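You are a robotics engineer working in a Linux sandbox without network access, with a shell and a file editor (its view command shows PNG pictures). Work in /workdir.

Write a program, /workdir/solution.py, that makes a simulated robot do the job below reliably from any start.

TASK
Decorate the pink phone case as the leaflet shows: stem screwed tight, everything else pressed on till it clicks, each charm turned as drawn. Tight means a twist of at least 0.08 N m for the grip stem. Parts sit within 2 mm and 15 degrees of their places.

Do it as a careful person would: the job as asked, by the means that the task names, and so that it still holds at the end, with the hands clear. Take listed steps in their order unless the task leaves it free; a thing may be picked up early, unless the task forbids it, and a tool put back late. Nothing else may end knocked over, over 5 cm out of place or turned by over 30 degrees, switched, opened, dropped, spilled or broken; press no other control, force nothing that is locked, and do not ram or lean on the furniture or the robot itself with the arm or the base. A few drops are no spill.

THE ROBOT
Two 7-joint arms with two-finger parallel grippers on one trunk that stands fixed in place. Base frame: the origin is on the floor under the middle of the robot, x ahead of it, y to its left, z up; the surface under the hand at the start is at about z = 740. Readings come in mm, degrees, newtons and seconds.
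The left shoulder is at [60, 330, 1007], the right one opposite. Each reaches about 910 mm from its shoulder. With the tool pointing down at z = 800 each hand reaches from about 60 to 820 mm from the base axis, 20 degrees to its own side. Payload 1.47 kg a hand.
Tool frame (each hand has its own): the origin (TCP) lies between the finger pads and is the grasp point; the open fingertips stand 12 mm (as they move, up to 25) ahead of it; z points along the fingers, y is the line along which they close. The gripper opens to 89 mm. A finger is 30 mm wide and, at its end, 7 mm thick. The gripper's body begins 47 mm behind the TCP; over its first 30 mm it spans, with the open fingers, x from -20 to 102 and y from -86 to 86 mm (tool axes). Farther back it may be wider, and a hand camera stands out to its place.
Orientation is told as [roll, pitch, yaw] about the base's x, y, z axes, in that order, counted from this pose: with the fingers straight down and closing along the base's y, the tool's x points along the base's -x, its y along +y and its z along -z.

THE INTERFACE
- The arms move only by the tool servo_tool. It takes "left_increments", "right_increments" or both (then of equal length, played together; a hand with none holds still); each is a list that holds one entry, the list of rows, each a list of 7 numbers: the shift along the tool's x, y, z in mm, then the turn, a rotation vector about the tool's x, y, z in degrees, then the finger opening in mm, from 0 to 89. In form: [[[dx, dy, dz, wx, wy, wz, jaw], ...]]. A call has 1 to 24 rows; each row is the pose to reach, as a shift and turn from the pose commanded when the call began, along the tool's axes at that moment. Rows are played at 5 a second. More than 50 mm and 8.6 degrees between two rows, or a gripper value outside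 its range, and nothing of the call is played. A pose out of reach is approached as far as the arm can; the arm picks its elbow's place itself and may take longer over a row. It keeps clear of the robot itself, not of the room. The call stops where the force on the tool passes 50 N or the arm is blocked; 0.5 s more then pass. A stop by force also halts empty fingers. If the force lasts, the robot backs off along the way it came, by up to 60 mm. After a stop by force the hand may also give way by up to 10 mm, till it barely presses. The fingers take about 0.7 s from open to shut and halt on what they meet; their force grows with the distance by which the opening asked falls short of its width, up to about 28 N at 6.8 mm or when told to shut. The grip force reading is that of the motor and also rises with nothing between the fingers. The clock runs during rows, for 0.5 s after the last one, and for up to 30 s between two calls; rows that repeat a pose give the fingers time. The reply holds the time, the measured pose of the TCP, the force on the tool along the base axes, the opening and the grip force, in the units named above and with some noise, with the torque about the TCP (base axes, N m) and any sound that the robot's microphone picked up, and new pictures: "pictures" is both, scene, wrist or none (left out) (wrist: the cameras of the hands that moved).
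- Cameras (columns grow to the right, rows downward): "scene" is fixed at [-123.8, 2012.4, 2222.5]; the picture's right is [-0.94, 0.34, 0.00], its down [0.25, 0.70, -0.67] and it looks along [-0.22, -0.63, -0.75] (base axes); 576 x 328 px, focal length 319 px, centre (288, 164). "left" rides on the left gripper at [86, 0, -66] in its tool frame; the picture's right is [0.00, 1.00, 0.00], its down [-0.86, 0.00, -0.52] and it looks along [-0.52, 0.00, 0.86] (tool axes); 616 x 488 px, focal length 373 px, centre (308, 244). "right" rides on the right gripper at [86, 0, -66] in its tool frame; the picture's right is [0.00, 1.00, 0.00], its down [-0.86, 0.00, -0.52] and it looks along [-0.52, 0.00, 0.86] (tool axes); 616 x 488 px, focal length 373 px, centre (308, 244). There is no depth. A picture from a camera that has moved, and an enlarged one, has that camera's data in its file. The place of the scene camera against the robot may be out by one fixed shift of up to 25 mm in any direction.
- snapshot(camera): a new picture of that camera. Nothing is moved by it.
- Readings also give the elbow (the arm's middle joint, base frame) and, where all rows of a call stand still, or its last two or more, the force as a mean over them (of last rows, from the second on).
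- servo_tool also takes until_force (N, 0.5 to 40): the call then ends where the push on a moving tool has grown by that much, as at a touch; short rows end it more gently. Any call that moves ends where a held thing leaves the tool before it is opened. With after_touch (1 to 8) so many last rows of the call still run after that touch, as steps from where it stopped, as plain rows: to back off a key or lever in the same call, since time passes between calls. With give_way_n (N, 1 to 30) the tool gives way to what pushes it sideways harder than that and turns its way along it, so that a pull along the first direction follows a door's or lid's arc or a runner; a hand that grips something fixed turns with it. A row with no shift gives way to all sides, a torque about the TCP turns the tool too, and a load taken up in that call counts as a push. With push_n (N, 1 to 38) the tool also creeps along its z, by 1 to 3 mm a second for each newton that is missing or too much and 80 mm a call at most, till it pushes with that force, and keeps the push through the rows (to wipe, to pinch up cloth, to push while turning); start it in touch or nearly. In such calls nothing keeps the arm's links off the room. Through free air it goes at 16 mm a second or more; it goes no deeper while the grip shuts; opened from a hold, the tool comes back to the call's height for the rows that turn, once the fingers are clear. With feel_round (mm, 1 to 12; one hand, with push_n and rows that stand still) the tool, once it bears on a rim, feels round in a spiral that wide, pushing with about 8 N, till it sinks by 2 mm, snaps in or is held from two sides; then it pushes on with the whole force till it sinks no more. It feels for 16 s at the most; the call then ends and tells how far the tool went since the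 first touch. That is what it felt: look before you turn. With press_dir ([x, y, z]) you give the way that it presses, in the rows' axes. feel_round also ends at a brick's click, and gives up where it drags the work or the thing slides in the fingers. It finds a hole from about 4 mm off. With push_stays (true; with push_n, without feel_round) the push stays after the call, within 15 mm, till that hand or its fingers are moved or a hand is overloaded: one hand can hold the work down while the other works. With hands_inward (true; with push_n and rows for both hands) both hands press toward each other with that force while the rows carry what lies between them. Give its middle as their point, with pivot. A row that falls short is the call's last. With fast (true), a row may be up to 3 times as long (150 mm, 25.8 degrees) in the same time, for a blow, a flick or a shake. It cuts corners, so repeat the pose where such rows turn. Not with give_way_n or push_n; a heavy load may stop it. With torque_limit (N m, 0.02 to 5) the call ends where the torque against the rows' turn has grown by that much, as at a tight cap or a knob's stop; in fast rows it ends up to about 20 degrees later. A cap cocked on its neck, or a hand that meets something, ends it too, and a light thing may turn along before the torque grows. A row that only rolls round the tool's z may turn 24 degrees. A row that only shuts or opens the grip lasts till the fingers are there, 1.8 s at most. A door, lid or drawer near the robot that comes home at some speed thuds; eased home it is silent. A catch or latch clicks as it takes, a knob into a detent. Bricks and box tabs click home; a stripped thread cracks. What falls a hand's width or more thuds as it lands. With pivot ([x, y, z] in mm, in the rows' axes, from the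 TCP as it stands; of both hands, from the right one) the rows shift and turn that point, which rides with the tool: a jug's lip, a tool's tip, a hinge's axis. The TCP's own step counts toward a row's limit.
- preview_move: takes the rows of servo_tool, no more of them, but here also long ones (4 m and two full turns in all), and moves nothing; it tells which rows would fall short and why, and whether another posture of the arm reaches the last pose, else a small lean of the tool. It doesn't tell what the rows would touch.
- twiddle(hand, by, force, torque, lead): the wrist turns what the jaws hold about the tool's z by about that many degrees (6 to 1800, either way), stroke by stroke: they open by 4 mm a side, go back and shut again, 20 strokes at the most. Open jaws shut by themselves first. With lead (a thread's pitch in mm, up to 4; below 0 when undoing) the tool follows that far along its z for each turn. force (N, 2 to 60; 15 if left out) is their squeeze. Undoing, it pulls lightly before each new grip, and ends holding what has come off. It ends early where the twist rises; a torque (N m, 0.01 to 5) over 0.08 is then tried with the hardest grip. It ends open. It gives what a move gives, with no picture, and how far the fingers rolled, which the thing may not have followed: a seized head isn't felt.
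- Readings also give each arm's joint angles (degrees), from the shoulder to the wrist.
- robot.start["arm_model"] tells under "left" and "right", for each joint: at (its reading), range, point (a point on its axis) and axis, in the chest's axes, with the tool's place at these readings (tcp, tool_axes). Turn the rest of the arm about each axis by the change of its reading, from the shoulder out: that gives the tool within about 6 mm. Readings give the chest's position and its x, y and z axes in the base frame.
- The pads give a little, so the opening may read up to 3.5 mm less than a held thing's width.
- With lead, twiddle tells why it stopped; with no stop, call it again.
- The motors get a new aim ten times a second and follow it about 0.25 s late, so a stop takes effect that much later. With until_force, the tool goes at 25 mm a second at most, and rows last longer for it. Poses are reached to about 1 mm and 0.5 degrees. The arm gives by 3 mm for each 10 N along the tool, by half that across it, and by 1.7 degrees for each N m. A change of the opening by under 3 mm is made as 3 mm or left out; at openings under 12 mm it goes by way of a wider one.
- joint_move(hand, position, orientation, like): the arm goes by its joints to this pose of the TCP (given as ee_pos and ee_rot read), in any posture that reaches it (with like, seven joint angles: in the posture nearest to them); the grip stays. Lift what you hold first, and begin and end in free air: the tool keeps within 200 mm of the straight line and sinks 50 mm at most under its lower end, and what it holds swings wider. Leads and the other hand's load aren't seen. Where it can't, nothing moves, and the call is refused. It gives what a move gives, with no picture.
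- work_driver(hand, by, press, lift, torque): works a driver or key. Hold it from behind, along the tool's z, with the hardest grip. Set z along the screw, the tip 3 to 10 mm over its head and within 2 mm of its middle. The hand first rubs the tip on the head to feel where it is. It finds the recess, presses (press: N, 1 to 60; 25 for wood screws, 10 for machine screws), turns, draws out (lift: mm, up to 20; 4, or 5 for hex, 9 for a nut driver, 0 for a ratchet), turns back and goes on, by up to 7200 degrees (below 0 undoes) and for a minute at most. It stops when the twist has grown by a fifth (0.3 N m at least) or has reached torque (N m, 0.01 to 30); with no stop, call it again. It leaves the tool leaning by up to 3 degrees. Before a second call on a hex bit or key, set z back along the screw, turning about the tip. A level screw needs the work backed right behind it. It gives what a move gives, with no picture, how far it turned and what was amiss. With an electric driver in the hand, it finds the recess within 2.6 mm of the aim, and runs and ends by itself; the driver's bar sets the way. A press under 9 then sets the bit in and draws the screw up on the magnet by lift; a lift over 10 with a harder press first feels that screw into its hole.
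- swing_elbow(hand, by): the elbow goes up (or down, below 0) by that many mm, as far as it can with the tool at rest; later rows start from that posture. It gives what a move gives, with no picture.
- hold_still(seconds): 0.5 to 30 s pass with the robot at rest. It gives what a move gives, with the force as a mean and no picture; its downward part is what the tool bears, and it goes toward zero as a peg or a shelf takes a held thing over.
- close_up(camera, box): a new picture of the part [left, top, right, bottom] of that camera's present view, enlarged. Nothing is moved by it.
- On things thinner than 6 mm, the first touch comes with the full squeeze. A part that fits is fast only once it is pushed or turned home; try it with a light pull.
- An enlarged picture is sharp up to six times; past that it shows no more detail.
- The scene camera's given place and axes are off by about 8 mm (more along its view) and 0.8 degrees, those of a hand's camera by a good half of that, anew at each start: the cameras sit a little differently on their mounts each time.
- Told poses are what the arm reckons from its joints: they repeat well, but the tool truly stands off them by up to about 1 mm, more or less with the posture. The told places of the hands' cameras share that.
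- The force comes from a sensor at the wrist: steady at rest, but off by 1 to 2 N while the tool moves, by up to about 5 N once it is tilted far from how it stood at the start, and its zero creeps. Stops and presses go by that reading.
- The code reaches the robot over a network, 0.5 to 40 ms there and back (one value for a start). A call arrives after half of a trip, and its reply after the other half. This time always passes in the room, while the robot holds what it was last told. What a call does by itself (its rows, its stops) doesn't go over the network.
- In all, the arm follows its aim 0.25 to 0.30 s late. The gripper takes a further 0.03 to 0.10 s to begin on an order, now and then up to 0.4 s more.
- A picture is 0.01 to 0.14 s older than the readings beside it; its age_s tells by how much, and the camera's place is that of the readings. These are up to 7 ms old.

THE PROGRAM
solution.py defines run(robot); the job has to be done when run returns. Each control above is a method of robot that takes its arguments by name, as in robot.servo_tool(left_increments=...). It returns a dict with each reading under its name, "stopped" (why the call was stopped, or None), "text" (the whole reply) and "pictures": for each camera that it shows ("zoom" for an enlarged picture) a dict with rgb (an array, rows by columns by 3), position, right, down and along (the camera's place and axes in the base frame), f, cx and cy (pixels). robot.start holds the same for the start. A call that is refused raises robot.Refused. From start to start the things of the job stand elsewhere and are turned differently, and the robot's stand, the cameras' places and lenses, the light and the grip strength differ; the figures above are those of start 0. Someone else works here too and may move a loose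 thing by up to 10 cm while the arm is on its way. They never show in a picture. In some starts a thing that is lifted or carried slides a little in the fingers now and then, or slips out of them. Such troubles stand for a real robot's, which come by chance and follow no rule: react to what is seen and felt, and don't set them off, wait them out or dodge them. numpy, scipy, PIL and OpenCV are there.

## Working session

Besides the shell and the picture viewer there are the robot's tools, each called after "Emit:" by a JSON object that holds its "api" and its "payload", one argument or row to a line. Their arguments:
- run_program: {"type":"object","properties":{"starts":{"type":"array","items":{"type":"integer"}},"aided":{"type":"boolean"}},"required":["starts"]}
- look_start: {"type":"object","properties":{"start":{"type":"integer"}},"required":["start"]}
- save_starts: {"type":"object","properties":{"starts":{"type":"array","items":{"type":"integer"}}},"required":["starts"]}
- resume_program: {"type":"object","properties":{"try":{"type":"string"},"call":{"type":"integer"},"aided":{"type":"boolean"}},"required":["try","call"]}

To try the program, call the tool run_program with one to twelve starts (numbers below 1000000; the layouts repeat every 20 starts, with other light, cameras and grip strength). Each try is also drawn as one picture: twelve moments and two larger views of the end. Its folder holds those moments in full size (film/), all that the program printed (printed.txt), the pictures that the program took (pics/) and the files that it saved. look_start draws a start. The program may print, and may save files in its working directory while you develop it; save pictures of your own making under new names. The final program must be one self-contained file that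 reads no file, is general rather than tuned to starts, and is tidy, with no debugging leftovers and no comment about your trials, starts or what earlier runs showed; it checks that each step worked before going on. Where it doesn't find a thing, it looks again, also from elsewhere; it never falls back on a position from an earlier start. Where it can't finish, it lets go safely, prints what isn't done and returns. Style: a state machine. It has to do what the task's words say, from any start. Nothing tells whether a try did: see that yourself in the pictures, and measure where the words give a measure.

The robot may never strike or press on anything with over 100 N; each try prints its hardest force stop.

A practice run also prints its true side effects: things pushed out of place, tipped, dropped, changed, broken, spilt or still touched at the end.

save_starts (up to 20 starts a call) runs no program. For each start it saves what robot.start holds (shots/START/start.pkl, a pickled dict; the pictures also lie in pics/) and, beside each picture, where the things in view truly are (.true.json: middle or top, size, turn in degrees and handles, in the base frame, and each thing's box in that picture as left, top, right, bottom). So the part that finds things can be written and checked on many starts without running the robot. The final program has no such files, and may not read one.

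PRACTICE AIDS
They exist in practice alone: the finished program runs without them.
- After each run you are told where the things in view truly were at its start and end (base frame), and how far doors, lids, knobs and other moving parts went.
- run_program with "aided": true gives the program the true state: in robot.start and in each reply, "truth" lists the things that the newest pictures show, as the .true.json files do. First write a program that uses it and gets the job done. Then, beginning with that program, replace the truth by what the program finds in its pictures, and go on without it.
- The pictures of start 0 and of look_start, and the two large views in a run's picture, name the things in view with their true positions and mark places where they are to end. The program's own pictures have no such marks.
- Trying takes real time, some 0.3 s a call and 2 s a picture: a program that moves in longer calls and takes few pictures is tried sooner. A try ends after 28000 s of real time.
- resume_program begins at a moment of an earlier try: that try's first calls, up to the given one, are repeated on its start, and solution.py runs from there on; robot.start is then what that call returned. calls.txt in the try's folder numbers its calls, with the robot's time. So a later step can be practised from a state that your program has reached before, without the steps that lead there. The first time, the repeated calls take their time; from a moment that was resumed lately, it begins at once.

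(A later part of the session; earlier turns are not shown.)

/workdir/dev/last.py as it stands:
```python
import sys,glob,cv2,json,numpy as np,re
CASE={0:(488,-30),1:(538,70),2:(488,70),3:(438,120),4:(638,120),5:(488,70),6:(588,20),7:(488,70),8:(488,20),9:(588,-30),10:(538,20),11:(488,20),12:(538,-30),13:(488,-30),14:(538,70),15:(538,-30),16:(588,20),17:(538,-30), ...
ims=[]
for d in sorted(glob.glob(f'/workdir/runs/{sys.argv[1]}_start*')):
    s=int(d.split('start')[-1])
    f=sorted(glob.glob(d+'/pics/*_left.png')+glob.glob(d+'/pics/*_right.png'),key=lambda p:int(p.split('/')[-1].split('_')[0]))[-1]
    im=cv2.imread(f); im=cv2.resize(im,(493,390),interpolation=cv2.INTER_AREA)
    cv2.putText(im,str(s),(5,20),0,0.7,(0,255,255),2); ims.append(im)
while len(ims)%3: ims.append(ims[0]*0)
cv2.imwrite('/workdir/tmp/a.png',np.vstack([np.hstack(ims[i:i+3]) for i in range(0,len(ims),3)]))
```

Emit:
{"api": "run_program", "payload": {
  "starts": [1020,1021,1022,1023,1024,1025,1026,1027,1028,1029],
  "aided": false
}}

```text
start 1020: the program ran to its end; ended at 697 s after 437 calls; force stops 0; side effects: none; picture: runs/057_start1020/film.png
truly, at the start (base frame, mm): star charm middle [499.0, 120.0, 754.0], turned -70.0 degrees; round charm middle [548.0, 120.0, 754.0], turned -90.0 degrees; triangle charm middle [525.0, -231.0, 754.0], turned -115.0 degrees; square charm middle [448.0, 120.0, 754.0], turned -60.0 degrees; heart charm middle [460.0, -225.0, 758.0], turned -121.0 degrees; diamond charm middle [548.0, -180.0, 754.0], turned -120.0 degrees; hexagon charm middle [553.0, 157.0, 758.0], turned -30.0 degrees; camera guard middle [676.0, 164.0, 744.0], turned -61.0 degrees; grip stem middle [448.0, -180.0, 759.0], turned -90.0 degrees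; grip disc middle [419.0, -109.0, 745.0], turned -169.0 degrees; oval charm middle [473.0, 170.0, 754.0], turned -65.0 degrees; charm case middle [488.0, -30.0, 762.0], turned -90.0 degrees; pentagon charm middle [499.0, -180.0, 754.0], turned -65.0 degrees
truly, at the end (base frame, mm): star charm middle [554.0, -51.0, 771.0], turned -90.0 degrees; round charm middle [521.0, -51.0, 771.0], turned -107.0 degrees; triangle charm middle [457.0, -5.0, 771.0], turned -90.0 degrees; square charm middle [454.0, -55.0, 771.0], turned -90.0 degrees; heart charm middle [436.0, -30.0, 771.0], turned -89.0 degrees; diamond charm middle [418.0, -5.0, 771.0], turned -91.0 degrees; hexagon charm middle [418.0, -55.0, 771.0], turned -30.0 degrees; camera guard middle [534.0, -11.0, 770.0], turned -90.0 degrees; grip stem middle [483.0, -30.0, 776.0], turned 106.0 degrees; grip disc middle [483.0, -30.0, 787.0], turned -162.0 degrees; purple lead middle [388.0, 465.0, 742.0]; oval charm middle [473.0, 170.0, 754.0], turned -65.0 degrees; pentagon charm middle [499.0, -180.0, 754.0], turned -65.0 degrees; pocket power bank middle [623.0, 495.0, 771.0], turned -90.0 degrees; pocket power bank middle [623.0, 550.0, 771.0], turned -90.0 degrees; pocket power bank middle [623.0, 605.0, 771.0], turned -90.0 degrees
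heart: stopped in row 8 (right hand): the held thing left the tool; the commanded pose is now the measured one
The case is decorated.

start 1021: the program ran to its end; ended at 604 s after 382 calls; force stops 0; side effects: none; picture: runs/057_start1021/film.png
truly, at the start (base frame, mm): star charm middle [549.0, 220.0, 754.0], turned -70.0 degrees; round charm middle [609.0, 277.0, 758.0], turned 142.0 degrees; triangle charm middle [575.0, -131.0, 754.0], turned -115.0 degrees; square charm middle [498.0, 220.0, 754.0], turned -60.0 degrees; heart charm middle [523.0, -130.0, 754.0], turned -50.0 degrees; diamond charm middle [612.0, -124.0, 758.0], turned 3.0 degrees; hexagon charm middle [573.0, 270.0, 754.0], turned -75.0 degrees; camera guard middle [436.0, -44.0, 744.0], turned 133.0 degrees; grip stem middle [498.0, -80.0, 759.0], turned -90.0 degrees; grip disc middle [566.0, -198.0, 745.0], turned -154.0 degrees; oval charm middle [523.0, 270.0, 754.0], turned -65.0 degrees; charm case middle [538.0, 70.0, 762.0], turned -90.0 degrees; pentagon charm middle [549.0, -80.0, 754.0], turned -65.0 degrees; small purple plug middle [557.0, 541.0, 744.0], turned -90.0 degrees; purple lead middle [438.0, 565.0, 742.0]
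truly, at the end (base frame, mm): star charm middle [604.0, 49.0, 771.0], turned -89.0 degrees; round charm middle [571.0, 49.0, 771.0], turned 119.0 degrees; triangle charm middle [507.0, 94.0, 771.0], turned -89.0 degrees; square charm middle [504.0, 44.0, 771.0], turned -90.0 degrees; heart charm middle [486.0, 69.0, 771.0], turned -90.0 degrees; diamond charm middle [468.0, 94.0, 771.0], turned 90.0 degrees; hexagon charm middle [468.0, 44.0, 771.0], turned -90.0 degrees; camera guard middle [584.0, 89.0, 770.0], turned 90.0 degrees; grip stem middle [533.0, 70.0, 776.0], turned 109.0 degrees; grip disc middle [533.0, 70.0, 787.0], turned -127.0 degrees; purple lead middle [438.0, 565.0, 742.0]
The case is decorated.

start 1022: the program ran to its end; ended at 639 s after 408 calls; force stops 0; side effects: none; picture: runs/057_start1022/film.png
truly, at the start (base frame, mm): star charm middle [499.0, 220.0, 754.0], turned -70.0 degrees; round charm middle [547.0, 280.0, 758.0], turned 122.0 degrees; triangle charm middle [525.0, -131.0, 754.0], turned -115.0 degrees; square charm middle [448.0, 220.0, 754.0], turned -60.0 degrees; heart charm middle [473.0, -132.0, 757.0], turned 25.0 degrees; diamond charm middle [548.0, -80.0, 754.0], turned -120.0 degrees; hexagon charm middle [509.0, 256.0, 758.0], turned 88.0 degrees; camera guard middle [360.0, -24.0, 744.0], turned 128.0 degrees; grip stem middle [448.0, -80.0, 759.0], turned -90.0 degrees; grip disc middle [322.0, 81.0, 745.0], turned 176.0 degrees; pentagon charm middle [499.0, -80.0, 754.0], turned -65.0 degrees; oval charm middle [473.0, 270.0, 754.0], turned -65.0 degrees; charm case middle [488.0, 70.0, 762.0], turned -90.0 degrees; leaflet middle [749.0, -31.0, 873.0], turned -104.0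 degrees
truly, at the end (base frame, mm): star charm middle [554.0, 49.0, 771.0], turned -90.0 degrees; round charm middle [521.0, 49.0, 771.0], turned 81.0 degrees; triangle charm middle [457.0, 95.0, 771.0], turned -90.0 degrees; square charm middle [454.0, 45.0, 771.0], turned -89.0 degrees; heart charm middle [436.0, 70.0, 771.0], turned -89.0 degrees; diamond charm middle [418.0, 95.0, 771.0], turned -91.0 degrees; hexagon charm middle [418.0, 45.0, 771.0], turned -30.0 degrees; camera guard middle [534.0, 89.0, 770.0], turned 90.0 degrees; grip stem middle [483.0, 70.0, 776.0], turned 107.0 degrees; grip disc middle [483.0, 70.0, 787.0], turned -169.0 degrees; oval charm middle [473.0, 270.0, 754.0], turned -65.0 degrees; purple lead middle [388.0, 565.0, 742.0]; pocket power bank middle [623.0, 595.0, 771.0], turned -90.0 degrees; charm case middle [487.0, 70.0, 762.0], turned -90.0 degrees
diamond: stopped in row 6 (right hand): the held thing left the tool; the commanded pose is now the measured one
The case is decorated.

start 1023: the program ran to its end; ended at 635 s after 411 calls; force stops 0; side effects: none; picture: runs/057_start1023/film.png
truly, at the start (base frame, mm): star charm middle [449.0, 270.0, 754.0], turned -70.0 degrees; round charm middle [498.0, 270.0, 754.0], turned -90.0 degrees; triangle charm middle [495.0, -72.0, 758.0], turned 120.0 degrees; square charm middle [407.0, 274.0, 758.0], turned -105.0 degrees; heart charm middle [423.0, -80.0, 754.0], turned -50.0 degrees; diamond charm middle [498.0, -30.0, 754.0], turned -120.0 degrees; hexagon charm middle [473.0, 320.0, 754.0], turned -75.0 degrees; camera guard middle [271.0, -56.0, 744.0], turned 11.0 degrees; grip stem middle [398.0, -30.0, 759.0], turned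 -90.0 degrees; grip disc middle [269.0, 124.0, 745.0], turned 12.0 degrees; pentagon charm middle [449.0, -30.0, 754.0], turned -65.0 degrees; charm case middle [438.0, 120.0, 762.0], turned -90.0 degrees; oval charm middle [423.0, 320.0, 754.0], turned -65.0 degrees; leaflet middle [700.0, 157.0, 873.0], turned -72.0 degrees
truly, at the end (base frame, mm): star charm middle [504.0, 99.0, 771.0], turned -18.0 degrees; round charm middle [471.0, 98.0, 771.0], turned -113.0 degrees; triangle charm middle [403.0, 147.0, 771.0], turned 30.0 degrees; square charm middle [404.0, 94.0, 771.0], turned -90.0 degrees; heart charm middle [386.0, 119.0, 771.0], turned -90.0 degrees; diamond charm middle [368.0, 144.0, 771.0], turned -89.0 degrees; hexagon charm middle [368.0, 94.0, 771.0], turned -150.0 degrees; camera guard middle [484.0, 138.0, 770.0], turned 90.0 degrees; grip stem middle [433.0, 119.0, 776.0], turned 107.0 degrees; grip disc middle [433.0, 119.0, 787.0], turned 27.0 degrees; oval charm middle [423.0, 320.0, 754.0], turned -65.0 degrees; purple lead middle [338.0, 615.0, 742.0]; small purple plug middle [457.0, 591.0, 744.0], turned -90.0 degrees; large purple plug middle [458.0, 639.0, 744.0], turned -90.0 degrees; charm case middle [437.0, 119.0, 762.0], turned -90.0 degrees; pocket power bank middle [573.0, 645.0, 771.0], turned -90.0 degrees
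The case is decorated.

start 1024: the program ran to its end; ended at 641 s after 396 calls; force stops 0; side effects: none; picture: runs/057_start1024/film.png
truly, at the start (base frame, mm): star charm middle [639.0, 265.0, 758.0], turned -80.0 degrees; round charm middle [698.0, 270.0, 754.0], turned -90.0 degrees; triangle charm middle [675.0, -81.0, 754.0], turned -115.0 degrees; square charm middle [598.0, 270.0, 754.0], turned -60.0 degrees; heart charm middle [623.0, -80.0, 754.0], turned -50.0 degrees; diamond charm middle [698.0, -30.0, 754.0], turned -120.0 degrees; hexagon charm middle [673.0, 320.0, 754.0], turned -75.0 degrees; camera guard middle [594.0, 409.0, 744.0], turned -2.0 degrees; grip stem middle [598.0, -30.0, 759.0], turned -90.0 degrees; grip disc middle [475.0, -169.0, 745.0], turned 162.0 degrees; pentagon charm middle [649.0, -30.0, 754.0], turned -65.0 degrees; charm case middle [638.0, 120.0, 762.0], turned -90.0 degrees; oval charm middle [623.0, 320.0, 754.0], turned -65.0 degrees
truly, at the end (base frame, mm): star charm middle [704.0, 98.0, 771.0], turned -162.0 degrees; round charm middle [671.0, 99.0, 771.0], turned -107.0 degrees; triangle charm middle [607.0, 145.0, 771.0], turned -90.0 degrees; square charm middle [604.0, 95.0, 771.0], turned -90.0 degrees; heart charm middle [586.0, 120.0, 771.0], turned -90.0 degrees; diamond charm middle [568.0, 145.0, 771.0], turned -91.0 degrees; hexagon charm middle [568.0, 95.0, 771.0], turned -149.0 degrees; camera guard middle [684.0, 139.0, 770.0], turned -90.0 degrees; grip stem middle [633.0, 120.0, 776.0], turned 108.0 degrees; grip disc middle [633.0, 120.0, 787.0], turned -168.0 degrees; oval charm middle [623.0, 320.0, 754.0], turned -65.0 degrees; purple lead middle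 [538.0, 615.0, 742.0]
The case is decorated.

start 1025: the program ran to its end; ended at 626 s after 404 calls; force stops 0; side effects: none; picture: runs/057_start1025/film.png
truly, at the start (base frame, mm): star charm middle [499.0, 220.0, 754.0], turned -70.0 degrees; round charm middle [537.0, 221.0, 758.0], turned 44.0 degrees; triangle charm middle [525.0, -131.0, 754.0], turned -115.0 degrees; square charm middle [457.0, 237.0, 758.0], turned 69.0 degrees; heart charm middle [470.0, -119.0, 758.0], turned -76.0 degrees; diamond charm middle [548.0, -80.0, 754.0], turned -120.0 degrees; hexagon charm middle [532.0, 260.0, 758.0], turned 5.0 degrees; camera guard middle [629.0, 263.0, 744.0], turned 121.0 degrees; grip stem middle [448.0, -80.0, 759.0], turned -90.0 degrees; grip disc middle [462.0, -12.0, 745.0], turned 1.0 degrees; oval charm middle [473.0, 270.0, 754.0], turned -65.0 degrees; charm case middle [488.0, 70.0, 762.0], turned -90.0 degrees; pentagon charm middle [499.0, -80.0, 754.0], turned -65.0 degrees; leaflet middle [760.0, -3.0, 873.0], turned -91.0 degrees
truly, at the end (base frame, mm): star charm middle [554.0, 50.0, 771.0], turned -90.0 degrees; round charm middle [521.0, 50.0, 771.0], turned 29.0 degrees; triangle charm middle [457.0, 96.0, 771.0], turned -90.0 degrees; square charm middle [454.0, 46.0, 771.0], turned 90.0 degrees; heart charm middle [436.0, 71.0, 771.0], turned -89.0 degrees; diamond charm middle [418.0, 96.0, 771.0], turned -91.0 degrees; hexagon charm middle [418.0, 46.0, 771.0], turned -30.0 degrees; camera guard middle [534.0, 90.0, 770.0], turned 90.0 degrees; grip stem middle [483.0, 71.0, 776.0], turned 106.0 degrees; grip disc middle [483.0, 71.0, 787.0], turned 9.0 degrees; oval charm middle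 [473.0, 270.0, 754.0], turned -65.0 degrees; purple lead middle [388.0, 565.0, 742.0]; pocket power bank middle [623.0, 595.0, 771.0], turned -90.0 degrees; charm case middle [487.0, 71.0, 762.0], turned -90.0 degrees
heart: it is no longer where it was
The case is decorated.

start 1026: the program ran to its end; ended at 666 s after 428 calls; force stops 0; side effects: none; picture: runs/057_start1026/film.png
truly, at the start (base frame, mm): star charm middle [599.0, 170.0, 754.0], turned -70.0 degrees; round charm middle [648.0, 170.0, 754.0], turned -90.0 degrees; triangle charm middle [659.0, -172.0, 758.0], turned 107.0 degrees; square charm middle [563.0, 172.0, 758.0], turned 175.0 degrees; heart charm middle [573.0, -180.0, 754.0], turned -50.0 degrees; diamond charm middle [648.0, -130.0, 754.0], turned -120.0 degrees; hexagon charm middle [623.0, 220.0, 754.0], turned -75.0 degrees; camera guard middle [394.0, -12.0, 744.0], turned -10.0 degrees; grip stem middle [548.0, -130.0, 759.0], turned -90.0 degrees; grip disc middle [632.0, -61.0, 745.0], turned -88.0 degrees; pentagon charm middle [599.0, -130.0, 754.0], turned -65.0 degrees; charm case middle [588.0, 20.0, 762.0], turned -90.0 degrees; oval charm middle [573.0, 220.0, 754.0], turned -65.0 degrees
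truly, at the end (base frame, mm): star charm middle [653.0, -1.0, 771.0], turned 126.0 degrees; round charm middle [621.0, -1.0, 771.0], turned -105.0 degrees; triangle charm middle [553.0, 47.0, 771.0], turned 30.0 degrees; square charm middle [554.0, -5.0, 771.0], turned -180.0 degrees; heart charm middle [536.0, 20.0, 771.0], turned -90.0 degrees; hexagon charm middle [518.0, -5.0, 771.0], turned -90.0 degrees; camera guard middle [634.0, 39.0, 770.0], turned 90.0 degrees; grip stem middle [583.0, 20.0, 776.0], turned 104.0 degrees; grip disc middle [583.0, 20.0, 787.0], turned -78.0 degrees; oval charm middle [573.0, 220.0, 754.0], turned -65.0 degrees
star: it slipped out of the fingers
The case is decorated.

start 1027: the program ran to its end; ended at 652 s after 415 calls; force stops 0; side effects: none; picture: runs/057_start1027/film.png
truly, at the start (base frame, mm): star charm middle [505.0, 232.0, 758.0], turned 107.0 degrees; round charm middle [548.0, 220.0, 754.0], turned -90.0 degrees; triangle charm middle [509.0, -125.0, 758.0], turned 12.0 degrees; square charm middle [448.0, 220.0, 754.0], turned -60.0 degrees; heart charm middle [473.0, -130.0, 754.0], turned -50.0 degrees; diamond charm middle [548.0, -80.0, 754.0], turned -120.0 degrees; hexagon charm middle [523.0, 270.0, 754.0], turned -75.0 degrees; camera guard middle [338.0, 57.0, 744.0], turned -76.0 degrees; grip stem middle [448.0, -80.0, 759.0], turned -90.0 degrees; grip disc middle [341.0, -66.0, 745.0], turned -142.0 degrees; pentagon charm middle [499.0, -80.0, 754.0], turned -65.0 degrees; charm case middle [488.0, 70.0, 762.0], turned -90.0 degrees; oval charm middle [473.0, 270.0, 754.0], turned -65.0 degrees
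truly, at the end (base frame, mm): star charm middle [552.0, 50.0, 771.0], turned 54.0 degrees; round charm middle [521.0, 49.0, 771.0], turned -109.0 degrees; triangle charm middle [453.0, 97.0, 771.0], turned 30.0 degrees; square charm middle [454.0, 45.0, 771.0], turned -90.0 degrees; heart charm middle [436.0, 70.0, 771.0], turned -90.0 degrees; diamond charm middle [418.0, 95.0, 771.0], turned -90.0 degrees; hexagon charm middle [418.0, 45.0, 771.0], turned -90.0 degrees; camera guard middle [534.0, 89.0, 770.0], turned -90.0 degrees; grip stem middle [483.0, 70.0, 776.0], turned 108.0 degrees; grip disc middle [483.0, 70.0, 787.0], turned -121.0 degrees; oval charm middle [473.0, 270.0, 754.0], turned -65.0 degrees; charm case middle [487.0, 70.0, 762.0], turned -90.0 degrees; pentagon charm middle [499.0, -80.0, 754.0], turned -65.0 degrees
guard: it is no longer where it was
The case is decorated.

start 1028: the program ran to its end; ended at 629 s after 403 calls; force stops 0; side effects: none; picture: runs/057_start1028/film.png
truly, at the start (base frame, mm): star charm middle [492.0, 178.0, 758.0], turned 19.0 degrees; round charm middle [557.0, 208.0, 758.0], turned 164.0 degrees; triangle charm middle [550.0, -172.0, 758.0], turned -30.0 degrees; square charm middle [448.0, 170.0, 754.0], turned -60.0 degrees; heart charm middle [473.0, -180.0, 754.0], turned -50.0 degrees; diamond charm middle [548.0, -130.0, 754.0], turned -120.0 degrees; hexagon charm middle [523.0, 220.0, 754.0], turned -75.0 degrees; camera guard middle [612.0, 120.0, 744.0], turned 138.0 degrees; grip stem middle [451.0, -117.0, 763.0], turned 0.0 degrees; grip disc middle [636.0, -135.0, 745.0], turned -26.0 degrees; oval charm middle [473.0, 220.0, 754.0], turned -65.0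 degrees; charm case middle [488.0, 20.0, 762.0], turned -90.0 degrees; pentagon charm middle [499.0, -130.0, 754.0], turned -65.0 degrees
truly, at the end (base frame, mm): star charm middle [552.0, -1.0, 771.0], turned 54.0 degrees; round charm middle [521.0, -1.0, 771.0], turned 107.0 degrees; triangle charm middle [457.0, 45.0, 771.0], turned -89.0 degrees; square charm middle [454.0, -5.0, 771.0], turned -90.0 degrees; heart charm middle [436.0, 20.0, 771.0], turned -90.0 degrees; diamond charm middle [418.0, 45.0, 771.0], turned -90.0 degrees; hexagon charm middle [418.0, -5.0, 771.0], turned -90.0 degrees; camera guard middle [534.0, 39.0, 770.0], turned -90.0 degrees; grip stem middle [483.0, 20.0, 776.0], turned -168.0 degrees; grip disc middle [483.0, 20.0, 787.0], turned -6.0 degrees; pocket power bank middle [623.0, 545.0, 771.0], turned -90.0 degrees; pentagon charm middle [499.0, -130.0, 754.0], turned -65.0 degrees; pocket power bank middle [623.0, 600.0, 771.0], turned -90.0 degrees
The case is decorated.

start 1029: the program ran to its end; ended at 709 s after 441 calls; force stops 0; side effects: none; picture: runs/057_start1029/film.png
truly, at the start (base frame, mm): star charm middle [599.0, 120.0, 754.0], turned -70.0 degrees; round charm middle [648.0, 120.0, 754.0], turned -90.0 degrees; triangle charm middle [624.0, -220.0, 758.0], turned -13.0 degrees; square charm middle [537.0, 182.0, 758.0], turned -149.0 degrees; heart charm middle [573.0, -230.0, 754.0], turned -50.0 degrees; diamond charm middle [648.0, -180.0, 754.0], turned -120.0 degrees; hexagon charm middle [651.0, 160.0, 758.0], turned -18.0 degrees; camera guard middle [538.0, 271.0, 744.0], turned -126.0 degrees; grip stem middle [548.0, -180.0, 759.0], turned -90.0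 degrees; grip disc middle [646.0, -316.0, 745.0], turned -9.0 degrees; pentagon charm middle [599.0, -180.0, 754.0], turned -65.0 degrees; oval charm middle [573.0, 170.0, 754.0], turned -65.0 degrees; charm case middle [588.0, -30.0, 762.0], turned -90.0 degrees
truly, at the end (base frame, mm): star charm middle [654.0, -51.0, 771.0], turned -90.0 degrees; round charm middle [621.0, -51.0, 771.0], turned -106.0 degrees; triangle charm middle [553.0, -3.0, 771.0], turned 30.0 degrees; square charm middle [555.0, -55.0, 771.0], turned -90.0 degrees; heart charm middle [536.0, -30.0, 771.0], turned -90.0 degrees; hexagon charm middle [519.0, -56.0, 771.0], turned -30.0 degrees; camera guard middle [634.0, -11.0, 770.0], turned -90.0 degrees; grip stem middle [583.0, -30.0, 776.0], turned 103.0 degrees; grip disc middle [583.0, -30.0, 787.0], turned 20.0 degrees; pentagon charm middle [599.0, -180.0, 754.0], turned -65.0 degrees
triangle: it is no longer where it was
The case is decorated.
```

Emit:
{"api": "run_program", "payload": {
  "starts": [1030,1031,1032,1033,1034,1035,1036,1037,1038,1039],
  "aided": false
}}

```text
start 1030: the program ran to its end; ended at 614 s after 395 calls; force stops 0; side effects: none; picture: runs/058_start1030/film.png
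truly, at the start (base frame, mm): star charm middle [538.0, 159.0, 758.0], turned -159.0 degrees; round charm middle [598.0, 170.0, 754.0], turned -90.0 degrees; triangle charm middle [575.0, -181.0, 754.0], turned -115.0 degrees; square charm middle [498.0, 170.0, 754.0], turned -60.0 degrees; heart charm middle [523.0, -180.0, 754.0], turned -50.0 degrees; diamond charm middle [598.0, -130.0, 754.0], turned -120.0 degrees; hexagon charm middle [573.0, 220.0, 754.0], turned -75.0 degrees; camera guard middle [411.0, 117.0, 744.0], turned -108.0 degrees; grip stem middle [498.0, -130.0, 759.0], turned -90.0 degrees; grip disc middle [360.0, 25.0, 745.0], turned 60.0 degrees; pentagon charm middle [549.0, -130.0, 754.0], turned -65.0 degrees; charm case middle [538.0, 20.0, 762.0], turned -90.0 degrees; oval charm middle [523.0, 220.0, 754.0], turned -65.0 degrees; leaflet middle [798.0, -34.0, 873.0], turned -81.0 degrees
truly, at the end (base frame, mm): star charm middle [602.0, -1.0, 771.0], turned 126.0 degrees; round charm middle [571.0, -1.0, 771.0], turned -108.0 degrees; triangle charm middle [507.0, 45.0, 771.0], turned -90.0 degrees; square charm middle [504.0, -5.0, 771.0], turned -90.0 degrees; heart charm middle [486.0, 20.0, 771.0], turned -90.0 degrees; diamond charm middle [468.0, 45.0, 771.0], turned -91.0 degrees; hexagon charm middle [468.0, -5.0, 771.0], turned -90.0 degrees; camera guard middle [584.0, 39.0, 770.0], turned -90.0 degrees; grip stem middle [533.0, 20.0, 776.0], turned 100.0 degrees; grip disc middle [533.0, 20.0, 787.0], turned 75.0 degrees; oval charm middle [523.0, 220.0, 754.0], turned -65.0 degrees; pocket power bank middle [673.0, 545.0, 771.0], turned -90.0 degrees
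The case is decorated.

start 1031: the program ran to its end; ended at 599 s after 377 calls; force stops 0; side effects: none; picture: runs/058_start1031/film.png
truly, at the start (base frame, mm): star charm middle [499.0, 170.0, 754.0], turned -70.0 degrees; round charm middle [548.0, 170.0, 754.0], turned -90.0 degrees; triangle charm middle [558.0, -172.0, 758.0], turned -40.0 degrees; square charm middle [443.0, 183.0, 758.0], turned -59.0 degrees; heart charm middle [492.0, -175.0, 758.0], turned -11.0 degrees; diamond charm middle [548.0, -130.0, 754.0], turned -120.0 degrees; hexagon charm middle [523.0, 220.0, 754.0], turned -75.0 degrees; camera guard middle [353.0, 76.0, 744.0], turned -111.0 degrees; grip stem middle [448.0, -130.0, 759.0], turned -90.0 degrees; oval charm middle [473.0, 220.0, 754.0], turned -65.0 degrees; pentagon charm middle [499.0, -130.0, 754.0], turned -65.0 degrees; charm case middle [488.0, 20.0, 762.0], turned -90.0 degrees; leaflet middle [739.0, -36.0, 873.0], turned -105.0 degrees; small purple plug middle [507.0, 491.0, 744.0], turned -90.0 degrees
truly, at the end (base frame, mm): star charm middle [554.0, 0.0, 771.0], turned -90.0 degrees; round charm middle [521.0, 0.0, 771.0], turned -105.0 degrees; triangle charm middle [457.0, 46.0, 771.0], turned -90.0 degrees; square charm middle [454.0, -4.0, 771.0], turned -91.0 degrees; heart charm middle [436.0, 21.0, 771.0], turned -90.0 degrees; diamond charm middle [418.0, 46.0, 771.0], turned -91.0 degrees; hexagon charm middle [418.0, -4.0, 771.0], turned -91.0 degrees; camera guard middle [534.0, 40.0, 770.0], turned -90.0 degrees; grip stem middle [483.0, 21.0, 776.0], turned 104.0 degrees; grip disc middle [483.0, 21.0, 787.0], turned -111.0 degrees; purple lead middle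 [388.0, 515.0, 742.0]; oval charm middle [473.0, 220.0, 754.0], turned -65.0 degrees; pocket power bank middle [623.0, 545.0, 771.0], turned -90.0 degrees; pocket power bank middle [623.0, 600.0, 771.0], turned -90.0 degrees
The case is decorated.

start 1032: the program ran to its end; ended at 625 s after 405 calls; force stops 0; side effects: none; picture: runs/058_start1032/film.png
truly, at the start (base frame, mm): star charm middle [549.0, 120.0, 754.0], turned -70.0 degrees; round charm middle [598.0, 120.0, 754.0], turned -90.0 degrees; triangle charm middle [575.0, -231.0, 754.0], turned -115.0 degrees; square charm middle [498.0, 120.0, 754.0], turned -60.0 degrees; heart charm middle [529.0, -241.0, 758.0], turned -96.0 degrees; diamond charm middle [598.0, -180.0, 754.0], turned -120.0 degrees; hexagon charm middle [573.0, 170.0, 754.0], turned -75.0 degrees; camera guard middle [648.0, 64.0, 744.0], turned 137.0 degrees; grip stem middle [498.0, -180.0, 759.0], turned -90.0 degrees; grip disc middle [408.0, 91.0, 745.0], turned -177.0 degrees; oval charm middle [523.0, 170.0, 754.0], turned -65.0 degrees; pentagon charm middle [549.0, -180.0, 754.0], turned -65.0 degrees; charm case middle [538.0, -30.0, 762.0], turned -90.0 degrees
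truly, at the end (base frame, mm): star charm middle [605.0, -50.0, 771.0], turned -90.0 degrees; round charm middle [572.0, -50.0, 771.0], turned -104.0 degrees; triangle charm middle [507.0, -4.0, 771.0], turned -90.0 degrees; square charm middle [505.0, -54.0, 771.0], turned -89.0 degrees; heart charm middle [486.0, -29.0, 771.0], turned -89.0 degrees; hexagon charm middle [469.0, -54.0, 771.0], turned -90.0 degrees; camera guard middle [585.0, -10.0, 770.0], turned 90.0 degrees; grip stem middle [534.0, -29.0, 776.0], turned 104.0 degrees; grip disc middle [534.0, -29.0, 787.0], turned 167.0 degrees; purple lead middle [438.0, 465.0, 742.0]; pocket power bank middle [673.0, 495.0, 771.0], turned -90.0 degrees; pocket power bank middle [673.0, 550.0, 771.0], turned -90.0 degrees
heart: it is no longer where it was
The case is decorated.

start 1033: the program ran to its end; ended at 636 s after 396 calls; force stops 0; side effects: none; picture: runs/058_start1033/film.png
truly, at the start (base frame, mm): star charm middle [499.0, 120.0, 754.0], turned -70.0 degrees; round charm middle [548.0, 120.0, 754.0], turned -90.0 degrees; triangle charm middle [525.0, -231.0, 754.0], turned -115.0 degrees; square charm middle [448.0, 120.0, 754.0], turned -60.0 degrees; heart charm middle [491.0, -223.0, 758.0], turned 15.0 degrees; diamond charm middle [548.0, -180.0, 754.0], turned -120.0 degrees; hexagon charm middle [523.0, 170.0, 754.0], turned -75.0 degrees; camera guard middle [324.0, 14.0, 744.0], turned 106.0 degrees; grip stem middle [448.0, -180.0, 759.0], turned -90.0 degrees; grip disc middle [411.0, -266.0, 745.0], turned -118.0 degrees; pentagon charm middle [499.0, -180.0, 754.0], turned -65.0 degrees; charm case middle [488.0, -30.0, 762.0], turned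 -90.0 degrees; oval charm middle [473.0, 170.0, 754.0], turned -65.0 degrees
truly, at the end (base frame, mm): star charm middle [554.0, -52.0, 771.0], turned -87.0 degrees; round charm middle [521.0, -52.0, 771.0], turned -106.0 degrees; triangle charm middle [457.0, -6.0, 771.0], turned -89.0 degrees; square charm middle [454.0, -56.0, 771.0], turned -90.0 degrees; heart charm middle [436.0, -31.0, 771.0], turned -90.0 degrees; diamond charm middle [418.0, -6.0, 771.0], turned -91.0 degrees; hexagon charm middle [418.0, -56.0, 771.0], turned -89.0 degrees; camera guard middle [534.0, -12.0, 770.0], turned 90.0 degrees; grip stem middle [483.0, -31.0, 776.0], turned -113.0 degrees; grip disc middle [483.0, -31.0, 787.0], turned -94.0 degrees; pentagon charm middle [499.0, -180.0, 754.0], turned -65.0 degrees; pocket power bank middle [623.0, 495.0, 771.0], turned -90.0 degrees; pocket power bank middle [623.0, 550.0, 771.0], turned -90.0 degrees
The case is decorated.

start 1034: the program ran to its end; ended at 581 s after 384 calls; force stops 0; side effects: none; picture: runs/058_start1034/film.png
truly, at the start (base frame, mm): star charm middle [543.0, 216.0, 758.0], turned 118.0 degrees; round charm middle [607.0, 210.0, 758.0], turned -56.0 degrees; triangle charm middle [567.0, -127.0, 758.0], turned 123.0 degrees; square charm middle [498.0, 220.0, 754.0], turned -60.0 degrees; heart charm middle [523.0, -130.0, 754.0], turned -50.0 degrees; diamond charm middle [598.0, -80.0, 754.0], turned -120.0 degrees; hexagon charm middle [573.0, 270.0, 754.0], turned -75.0 degrees; camera guard middle [340.0, 173.0, 744.0], turned -168.0 degrees; grip stem middle [498.0, -80.0, 759.0], turned -90.0 degrees; grip disc middle [435.0, -161.0, 745.0], turned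 8.0 degrees; oval charm middle [523.0, 270.0, 754.0], turned -65.0 degrees; charm case middle [538.0, 70.0, 762.0], turned -90.0 degrees; pentagon charm middle [549.0, -80.0, 754.0], turned -65.0 degrees
truly, at the end (base frame, mm): star charm middle [602.0, 48.0, 771.0], turned 126.0 degrees; round charm middle [571.0, 48.0, 771.0], turned -75.0 degrees; triangle charm middle [503.0, 92.0, 771.0], turned 150.0 degrees; square charm middle [504.0, 44.0, 771.0], turned -90.0 degrees; heart charm middle [486.0, 69.0, 771.0], turned -90.0 degrees; diamond charm middle [468.0, 94.0, 771.0], turned -91.0 degrees; hexagon charm middle [468.0, 44.0, 771.0], turned -151.0 degrees; camera guard middle [584.0, 88.0, 770.0], turned -90.0 degrees; grip stem middle [533.0, 69.0, 776.0], turned 109.0 degrees; grip disc middle [533.0, 69.0, 787.0], turned 24.0 degrees
The case is decorated.

start 1035: the program ran to its end; ended at 692 s after 422 calls; force stops 0; side effects: none; picture: runs/058_start1035/film.png
truly, at the start (base frame, mm): star charm middle [489.0, 157.0, 758.0], turned -91.0 degrees; round charm middle [598.0, 120.0, 754.0], turned -90.0 degrees; triangle charm middle [572.0, -228.0, 758.0], turned -157.0 degrees; square charm middle [498.0, 120.0, 754.0], turned -60.0 degrees; heart charm middle [523.0, -230.0, 754.0], turned -50.0 degrees; diamond charm middle [598.0, -180.0, 754.0], turned -120.0 degrees; hexagon charm middle [573.0, 170.0, 754.0], turned -75.0 degrees; camera guard middle [664.0, -102.0, 744.0], turned 7.0 degrees; grip stem middle [498.0, -180.0, 759.0], turned -90.0 degrees; grip disc middle [443.0, 58.0, 745.0], turned -98.0 degrees; pentagon charm middle [549.0, -180.0, 754.0], turned -65.0 degrees; charm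 case middle [538.0, -30.0, 762.0], turned -90.0 degrees; oval charm middle [523.0, 170.0, 754.0], turned -65.0 degrees
truly, at the end (base frame, mm): star charm middle [602.0, -51.0, 771.0], turned 54.0 degrees; round charm middle [571.0, -51.0, 771.0], turned -105.0 degrees; triangle charm middle [507.0, -5.0, 771.0], turned -89.0 degrees; square charm middle [504.0, -55.0, 771.0], turned -90.0 degrees; heart charm middle [486.0, -30.0, 771.0], turned -90.0 degrees; hexagon charm middle [468.0, -55.0, 771.0], turned -89.0 degrees; camera guard middle [584.0, -11.0, 770.0], turned -91.0 degrees; grip stem middle [533.0, -30.0, 776.0], turned 102.0 degrees; grip disc middle [533.0, -30.0, 787.0], turned -113.0 degrees; purple lead middle [438.0, 465.0, 742.0]; pentagon charm middle [549.0, -180.0, 754.0], turned -65.0 degrees; pocket power bank middle [673.0, 495.0, 771.0], turned -90.0 degrees; pocket power bank middle [673.0, 550.0, 771.0], turned -90.0 degrees
guard: it is no longer where it was
The case is decorated.

start 1036: the program ran to its end; ended at 656 s after 417 calls; force stops 0; side effects: none; picture: runs/058_start1036/film.png
truly, at the start (base frame, mm): star charm middle [599.0, 170.0, 754.0], turned -70.0 degrees; round charm middle [648.0, 170.0, 754.0], turned -90.0 degrees; triangle charm middle [625.0, -181.0, 754.0], turned -115.0 degrees; square charm middle [658.0, 233.0, 758.0], turned 164.0 degrees; heart charm middle [550.0, -190.0, 758.0], turned -117.0 degrees; diamond charm middle [648.0, -130.0, 754.0], turned -120.0 degrees; hexagon charm middle [623.0, 220.0, 754.0], turned -75.0 degrees; camera guard middle [442.0, 114.0, 744.0], turned 165.0 degrees; grip stem middle [548.0, -130.0, 759.0], turned -90.0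 degrees; grip disc middle [536.0, -59.0, 745.0], turned 94.0 degrees; oval charm middle [573.0, 220.0, 754.0], turned -65.0 degrees; charm case middle [588.0, 20.0, 762.0], turned -90.0 degrees; pentagon charm middle [599.0, -130.0, 754.0], turned -65.0 degrees; purple lead middle [488.0, 515.0, 742.0]; small purple plug middle [607.0, 491.0, 744.0], turned -90.0 degrees
truly, at the end (base frame, mm): star charm middle [655.0, -1.0, 771.0], turned -90.0 degrees; round charm middle [622.0, -1.0, 771.0], turned -103.0 degrees; triangle charm middle [557.0, 44.0, 771.0], turned -88.0 degrees; square charm middle [555.0, -6.0, 771.0], turned 91.0 degrees; heart charm middle [536.0, 19.0, 771.0], turned -90.0 degrees; diamond charm middle [518.0, 44.0, 771.0], turned -91.0 degrees; hexagon charm middle [519.0, -6.0, 771.0], turned -90.0 degrees; camera guard middle [634.0, 39.0, 770.0], turned -90.0 degrees; grip stem middle [583.0, 20.0, 776.0], turned 104.0 degrees; grip disc middle [583.0, 20.0, 787.0], turned 97.0 degrees; purple lead middle [488.0, 515.0, 742.0]
guard: it is no longer where it was
The case is decorated.

start 1037: the program ran to its end; ended at 632 s after 399 calls; force stops 0; side effects: none; picture: runs/058_start1037/film.png
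truly, at the start (base frame, mm): star charm middle [549.0, 120.0, 754.0], turned -70.0 degrees; round charm middle [598.0, 120.0, 754.0], turned -90.0 degrees; triangle charm middle [600.0, -218.0, 758.0], turned -94.0 degrees; square charm middle [505.0, 128.0, 758.0], turned 148.0 degrees; heart charm middle [523.0, -230.0, 754.0], turned -50.0 degrees; diamond charm middle [598.0, -180.0, 754.0], turned -120.0 degrees; hexagon charm middle [573.0, 170.0, 754.0], turned -75.0 degrees; camera guard middle [525.0, 250.0, 744.0], turned -71.0 degrees; grip stem middle [498.0, -180.0, 759.0], turned -90.0 degrees; grip disc middle [414.0, -46.0, 745.0], turned -103.0 degrees; oval charm middle [523.0, 170.0, 754.0], turned -65.0 degrees; pentagon charm middle [549.0, -180.0, 754.0], turned -65.0 degrees; charm case middle [538.0, -30.0, 762.0], turned -90.0 degrees; leaflet middle [776.0, 89.0, 873.0], turned -96.0 degrees; purple lead middle [438.0, 465.0, 742.0]; small purple plug middle [557.0, 441.0, 744.0], turned -90.0 degrees
truly, at the end (base frame, mm): star charm middle [604.0, -52.0, 771.0], turned -162.0 degrees; round charm middle [571.0, -51.0, 771.0], turned -105.0 degrees; triangle charm middle [507.0, -5.0, 771.0], turned -90.0 degrees; square charm middle [505.0, -55.0, 771.0], turned 91.0 degrees; heart charm middle [486.0, -30.0, 771.0], turned -88.0 degrees; diamond charm middle [468.0, -5.0, 771.0], turned -90.0 degrees; hexagon charm middle [469.0, -55.0, 771.0], turned -90.0 degrees; camera guard middle [584.0, -11.0, 770.0], turned -90.0 degrees; grip stem middle [533.0, -30.0, 776.0], turned 103.0 degrees; grip disc middle [533.0, -30.0, 787.0], turned -120.0 degrees; pentagon charm middle [549.0, -180.0, 754.0], turned -65.0 degrees; pocket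 power bank middle [673.0, 495.0, 771.0], turned -90.0 degrees; pocket power bank middle [673.0, 550.0, 771.0], turned -90.0 degrees
guard: it slipped out of the fingers
The case is decorated.

start 1038: the program ran to its end; ended at 730 s after 430 calls; force stops 0; side effects: none; picture: runs/058_start1038/film.png
truly, at the start (base frame, mm): star charm middle [649.0, 120.0, 754.0], turned -70.0 degrees; round charm middle [700.0, 131.0, 758.0], turned -114.0 degrees; triangle charm middle [654.0, -220.0, 758.0], turned -176.0 degrees; square charm middle [607.0, 136.0, 758.0], turned 1.0 degrees; heart charm middle [607.0, -239.0, 758.0], turned 139.0 degrees; diamond charm middle [698.0, -180.0, 754.0], turned -120.0 degrees; hexagon charm middle [673.0, 170.0, 754.0], turned -75.0 degrees; camera guard middle [461.0, -15.0, 744.0], turned -80.0 degrees; grip stem middle [598.0, -180.0, 759.0], turned -90.0 degrees; grip disc middle [835.0, -184.0, 745.0], turned -162.0 degrees; oval charm middle [623.0, 170.0, 754.0], turned -65.0 degrees; charm case middle [638.0, -30.0, 762.0], turned -90.0 degrees; pentagon charm middle [649.0, -180.0, 754.0], turned -65.0 degrees; purple lead middle [538.0, 465.0, 742.0]
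truly, at the end (base frame, mm): star charm middle [704.0, -51.0, 771.0], turned -90.0 degrees; round charm middle [671.0, -52.0, 771.0], turned -128.0 degrees; triangle charm middle [607.0, -6.0, 771.0], turned -90.0 degrees; square charm middle [604.0, -56.0, 771.0], turned 0.0 degrees; heart charm middle [586.0, -31.0, 771.0], turned -90.0 degrees; diamond charm middle [568.0, -6.0, 771.0], turned -91.0 degrees; hexagon charm middle [568.0, -56.0, 771.0], turned -90.0 degrees; camera guard middle [684.0, -12.0, 770.0], turned -90.0 degrees; grip stem middle [633.0, -31.0, 776.0], turned 108.0 degrees; grip disc middle [633.0, -31.0, 787.0], turned -145.0 degrees; purple lead middle [538.0, 465.0, 742.0]
The case is decorated.

start 1039: the program ran to its end; ended at 655 s after 404 calls; force stops 0; side effects: none; picture: runs/058_start1039/film.png
truly, at the start (base frame, mm): star charm middle [583.0, 230.0, 758.0], turned 11.0 degrees; round charm middle [698.0, 220.0, 754.0], turned -90.0 degrees; triangle charm middle [675.0, -131.0, 754.0], turned -115.0 degrees; square charm middle [645.0, 229.0, 758.0], turned 27.0 degrees; heart charm middle [614.0, -123.0, 758.0], turned -108.0 degrees; diamond charm middle [709.0, -120.0, 758.0], turned -20.0 degrees; hexagon charm middle [704.0, 260.0, 758.0], turned -108.0 degrees; camera guard middle [474.0, 240.0, 744.0], turned 66.0 degrees; grip stem middle [598.0, -80.0, 759.0], turned -90.0 degrees; grip disc middle [758.0, -8.0, 745.0], turned 175.0 degrees; pentagon charm middle [649.0, -80.0, 754.0], turned -65.0 degrees; charm case middle [638.0, 70.0, 762.0], turned -90.0 degrees; oval charm middle [623.0, 270.0, 754.0], turned -65.0 degrees
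truly, at the end (base frame, mm): star charm middle [704.0, 49.0, 771.0], turned -18.0 degrees; round charm middle [671.0, 48.0, 771.0], turned -105.0 degrees; triangle charm middle [607.0, 94.0, 771.0], turned -90.0 degrees; square charm middle [604.0, 44.0, 771.0], turned 0.0 degrees; heart charm middle [586.0, 69.0, 771.0], turned -90.0 degrees; diamond charm middle [568.0, 94.0, 771.0], turned 89.0 degrees; hexagon charm middle [568.0, 44.0, 771.0], turned -150.0 degrees; camera guard middle [684.0, 88.0, 770.0], turned 90.0 degrees; grip disc middle [633.0, 69.0, 787.0], turned 174.0 degrees; purple lead middle [538.0, 565.0, 742.0]; oval charm middle [623.0, 270.0, 754.0], turned -65.0 degrees
hexagon: it does not go into its seat
The case is decorated.
```

```bash
cd /workdir; python dev/last.py 057
```

```text
(no output)
```

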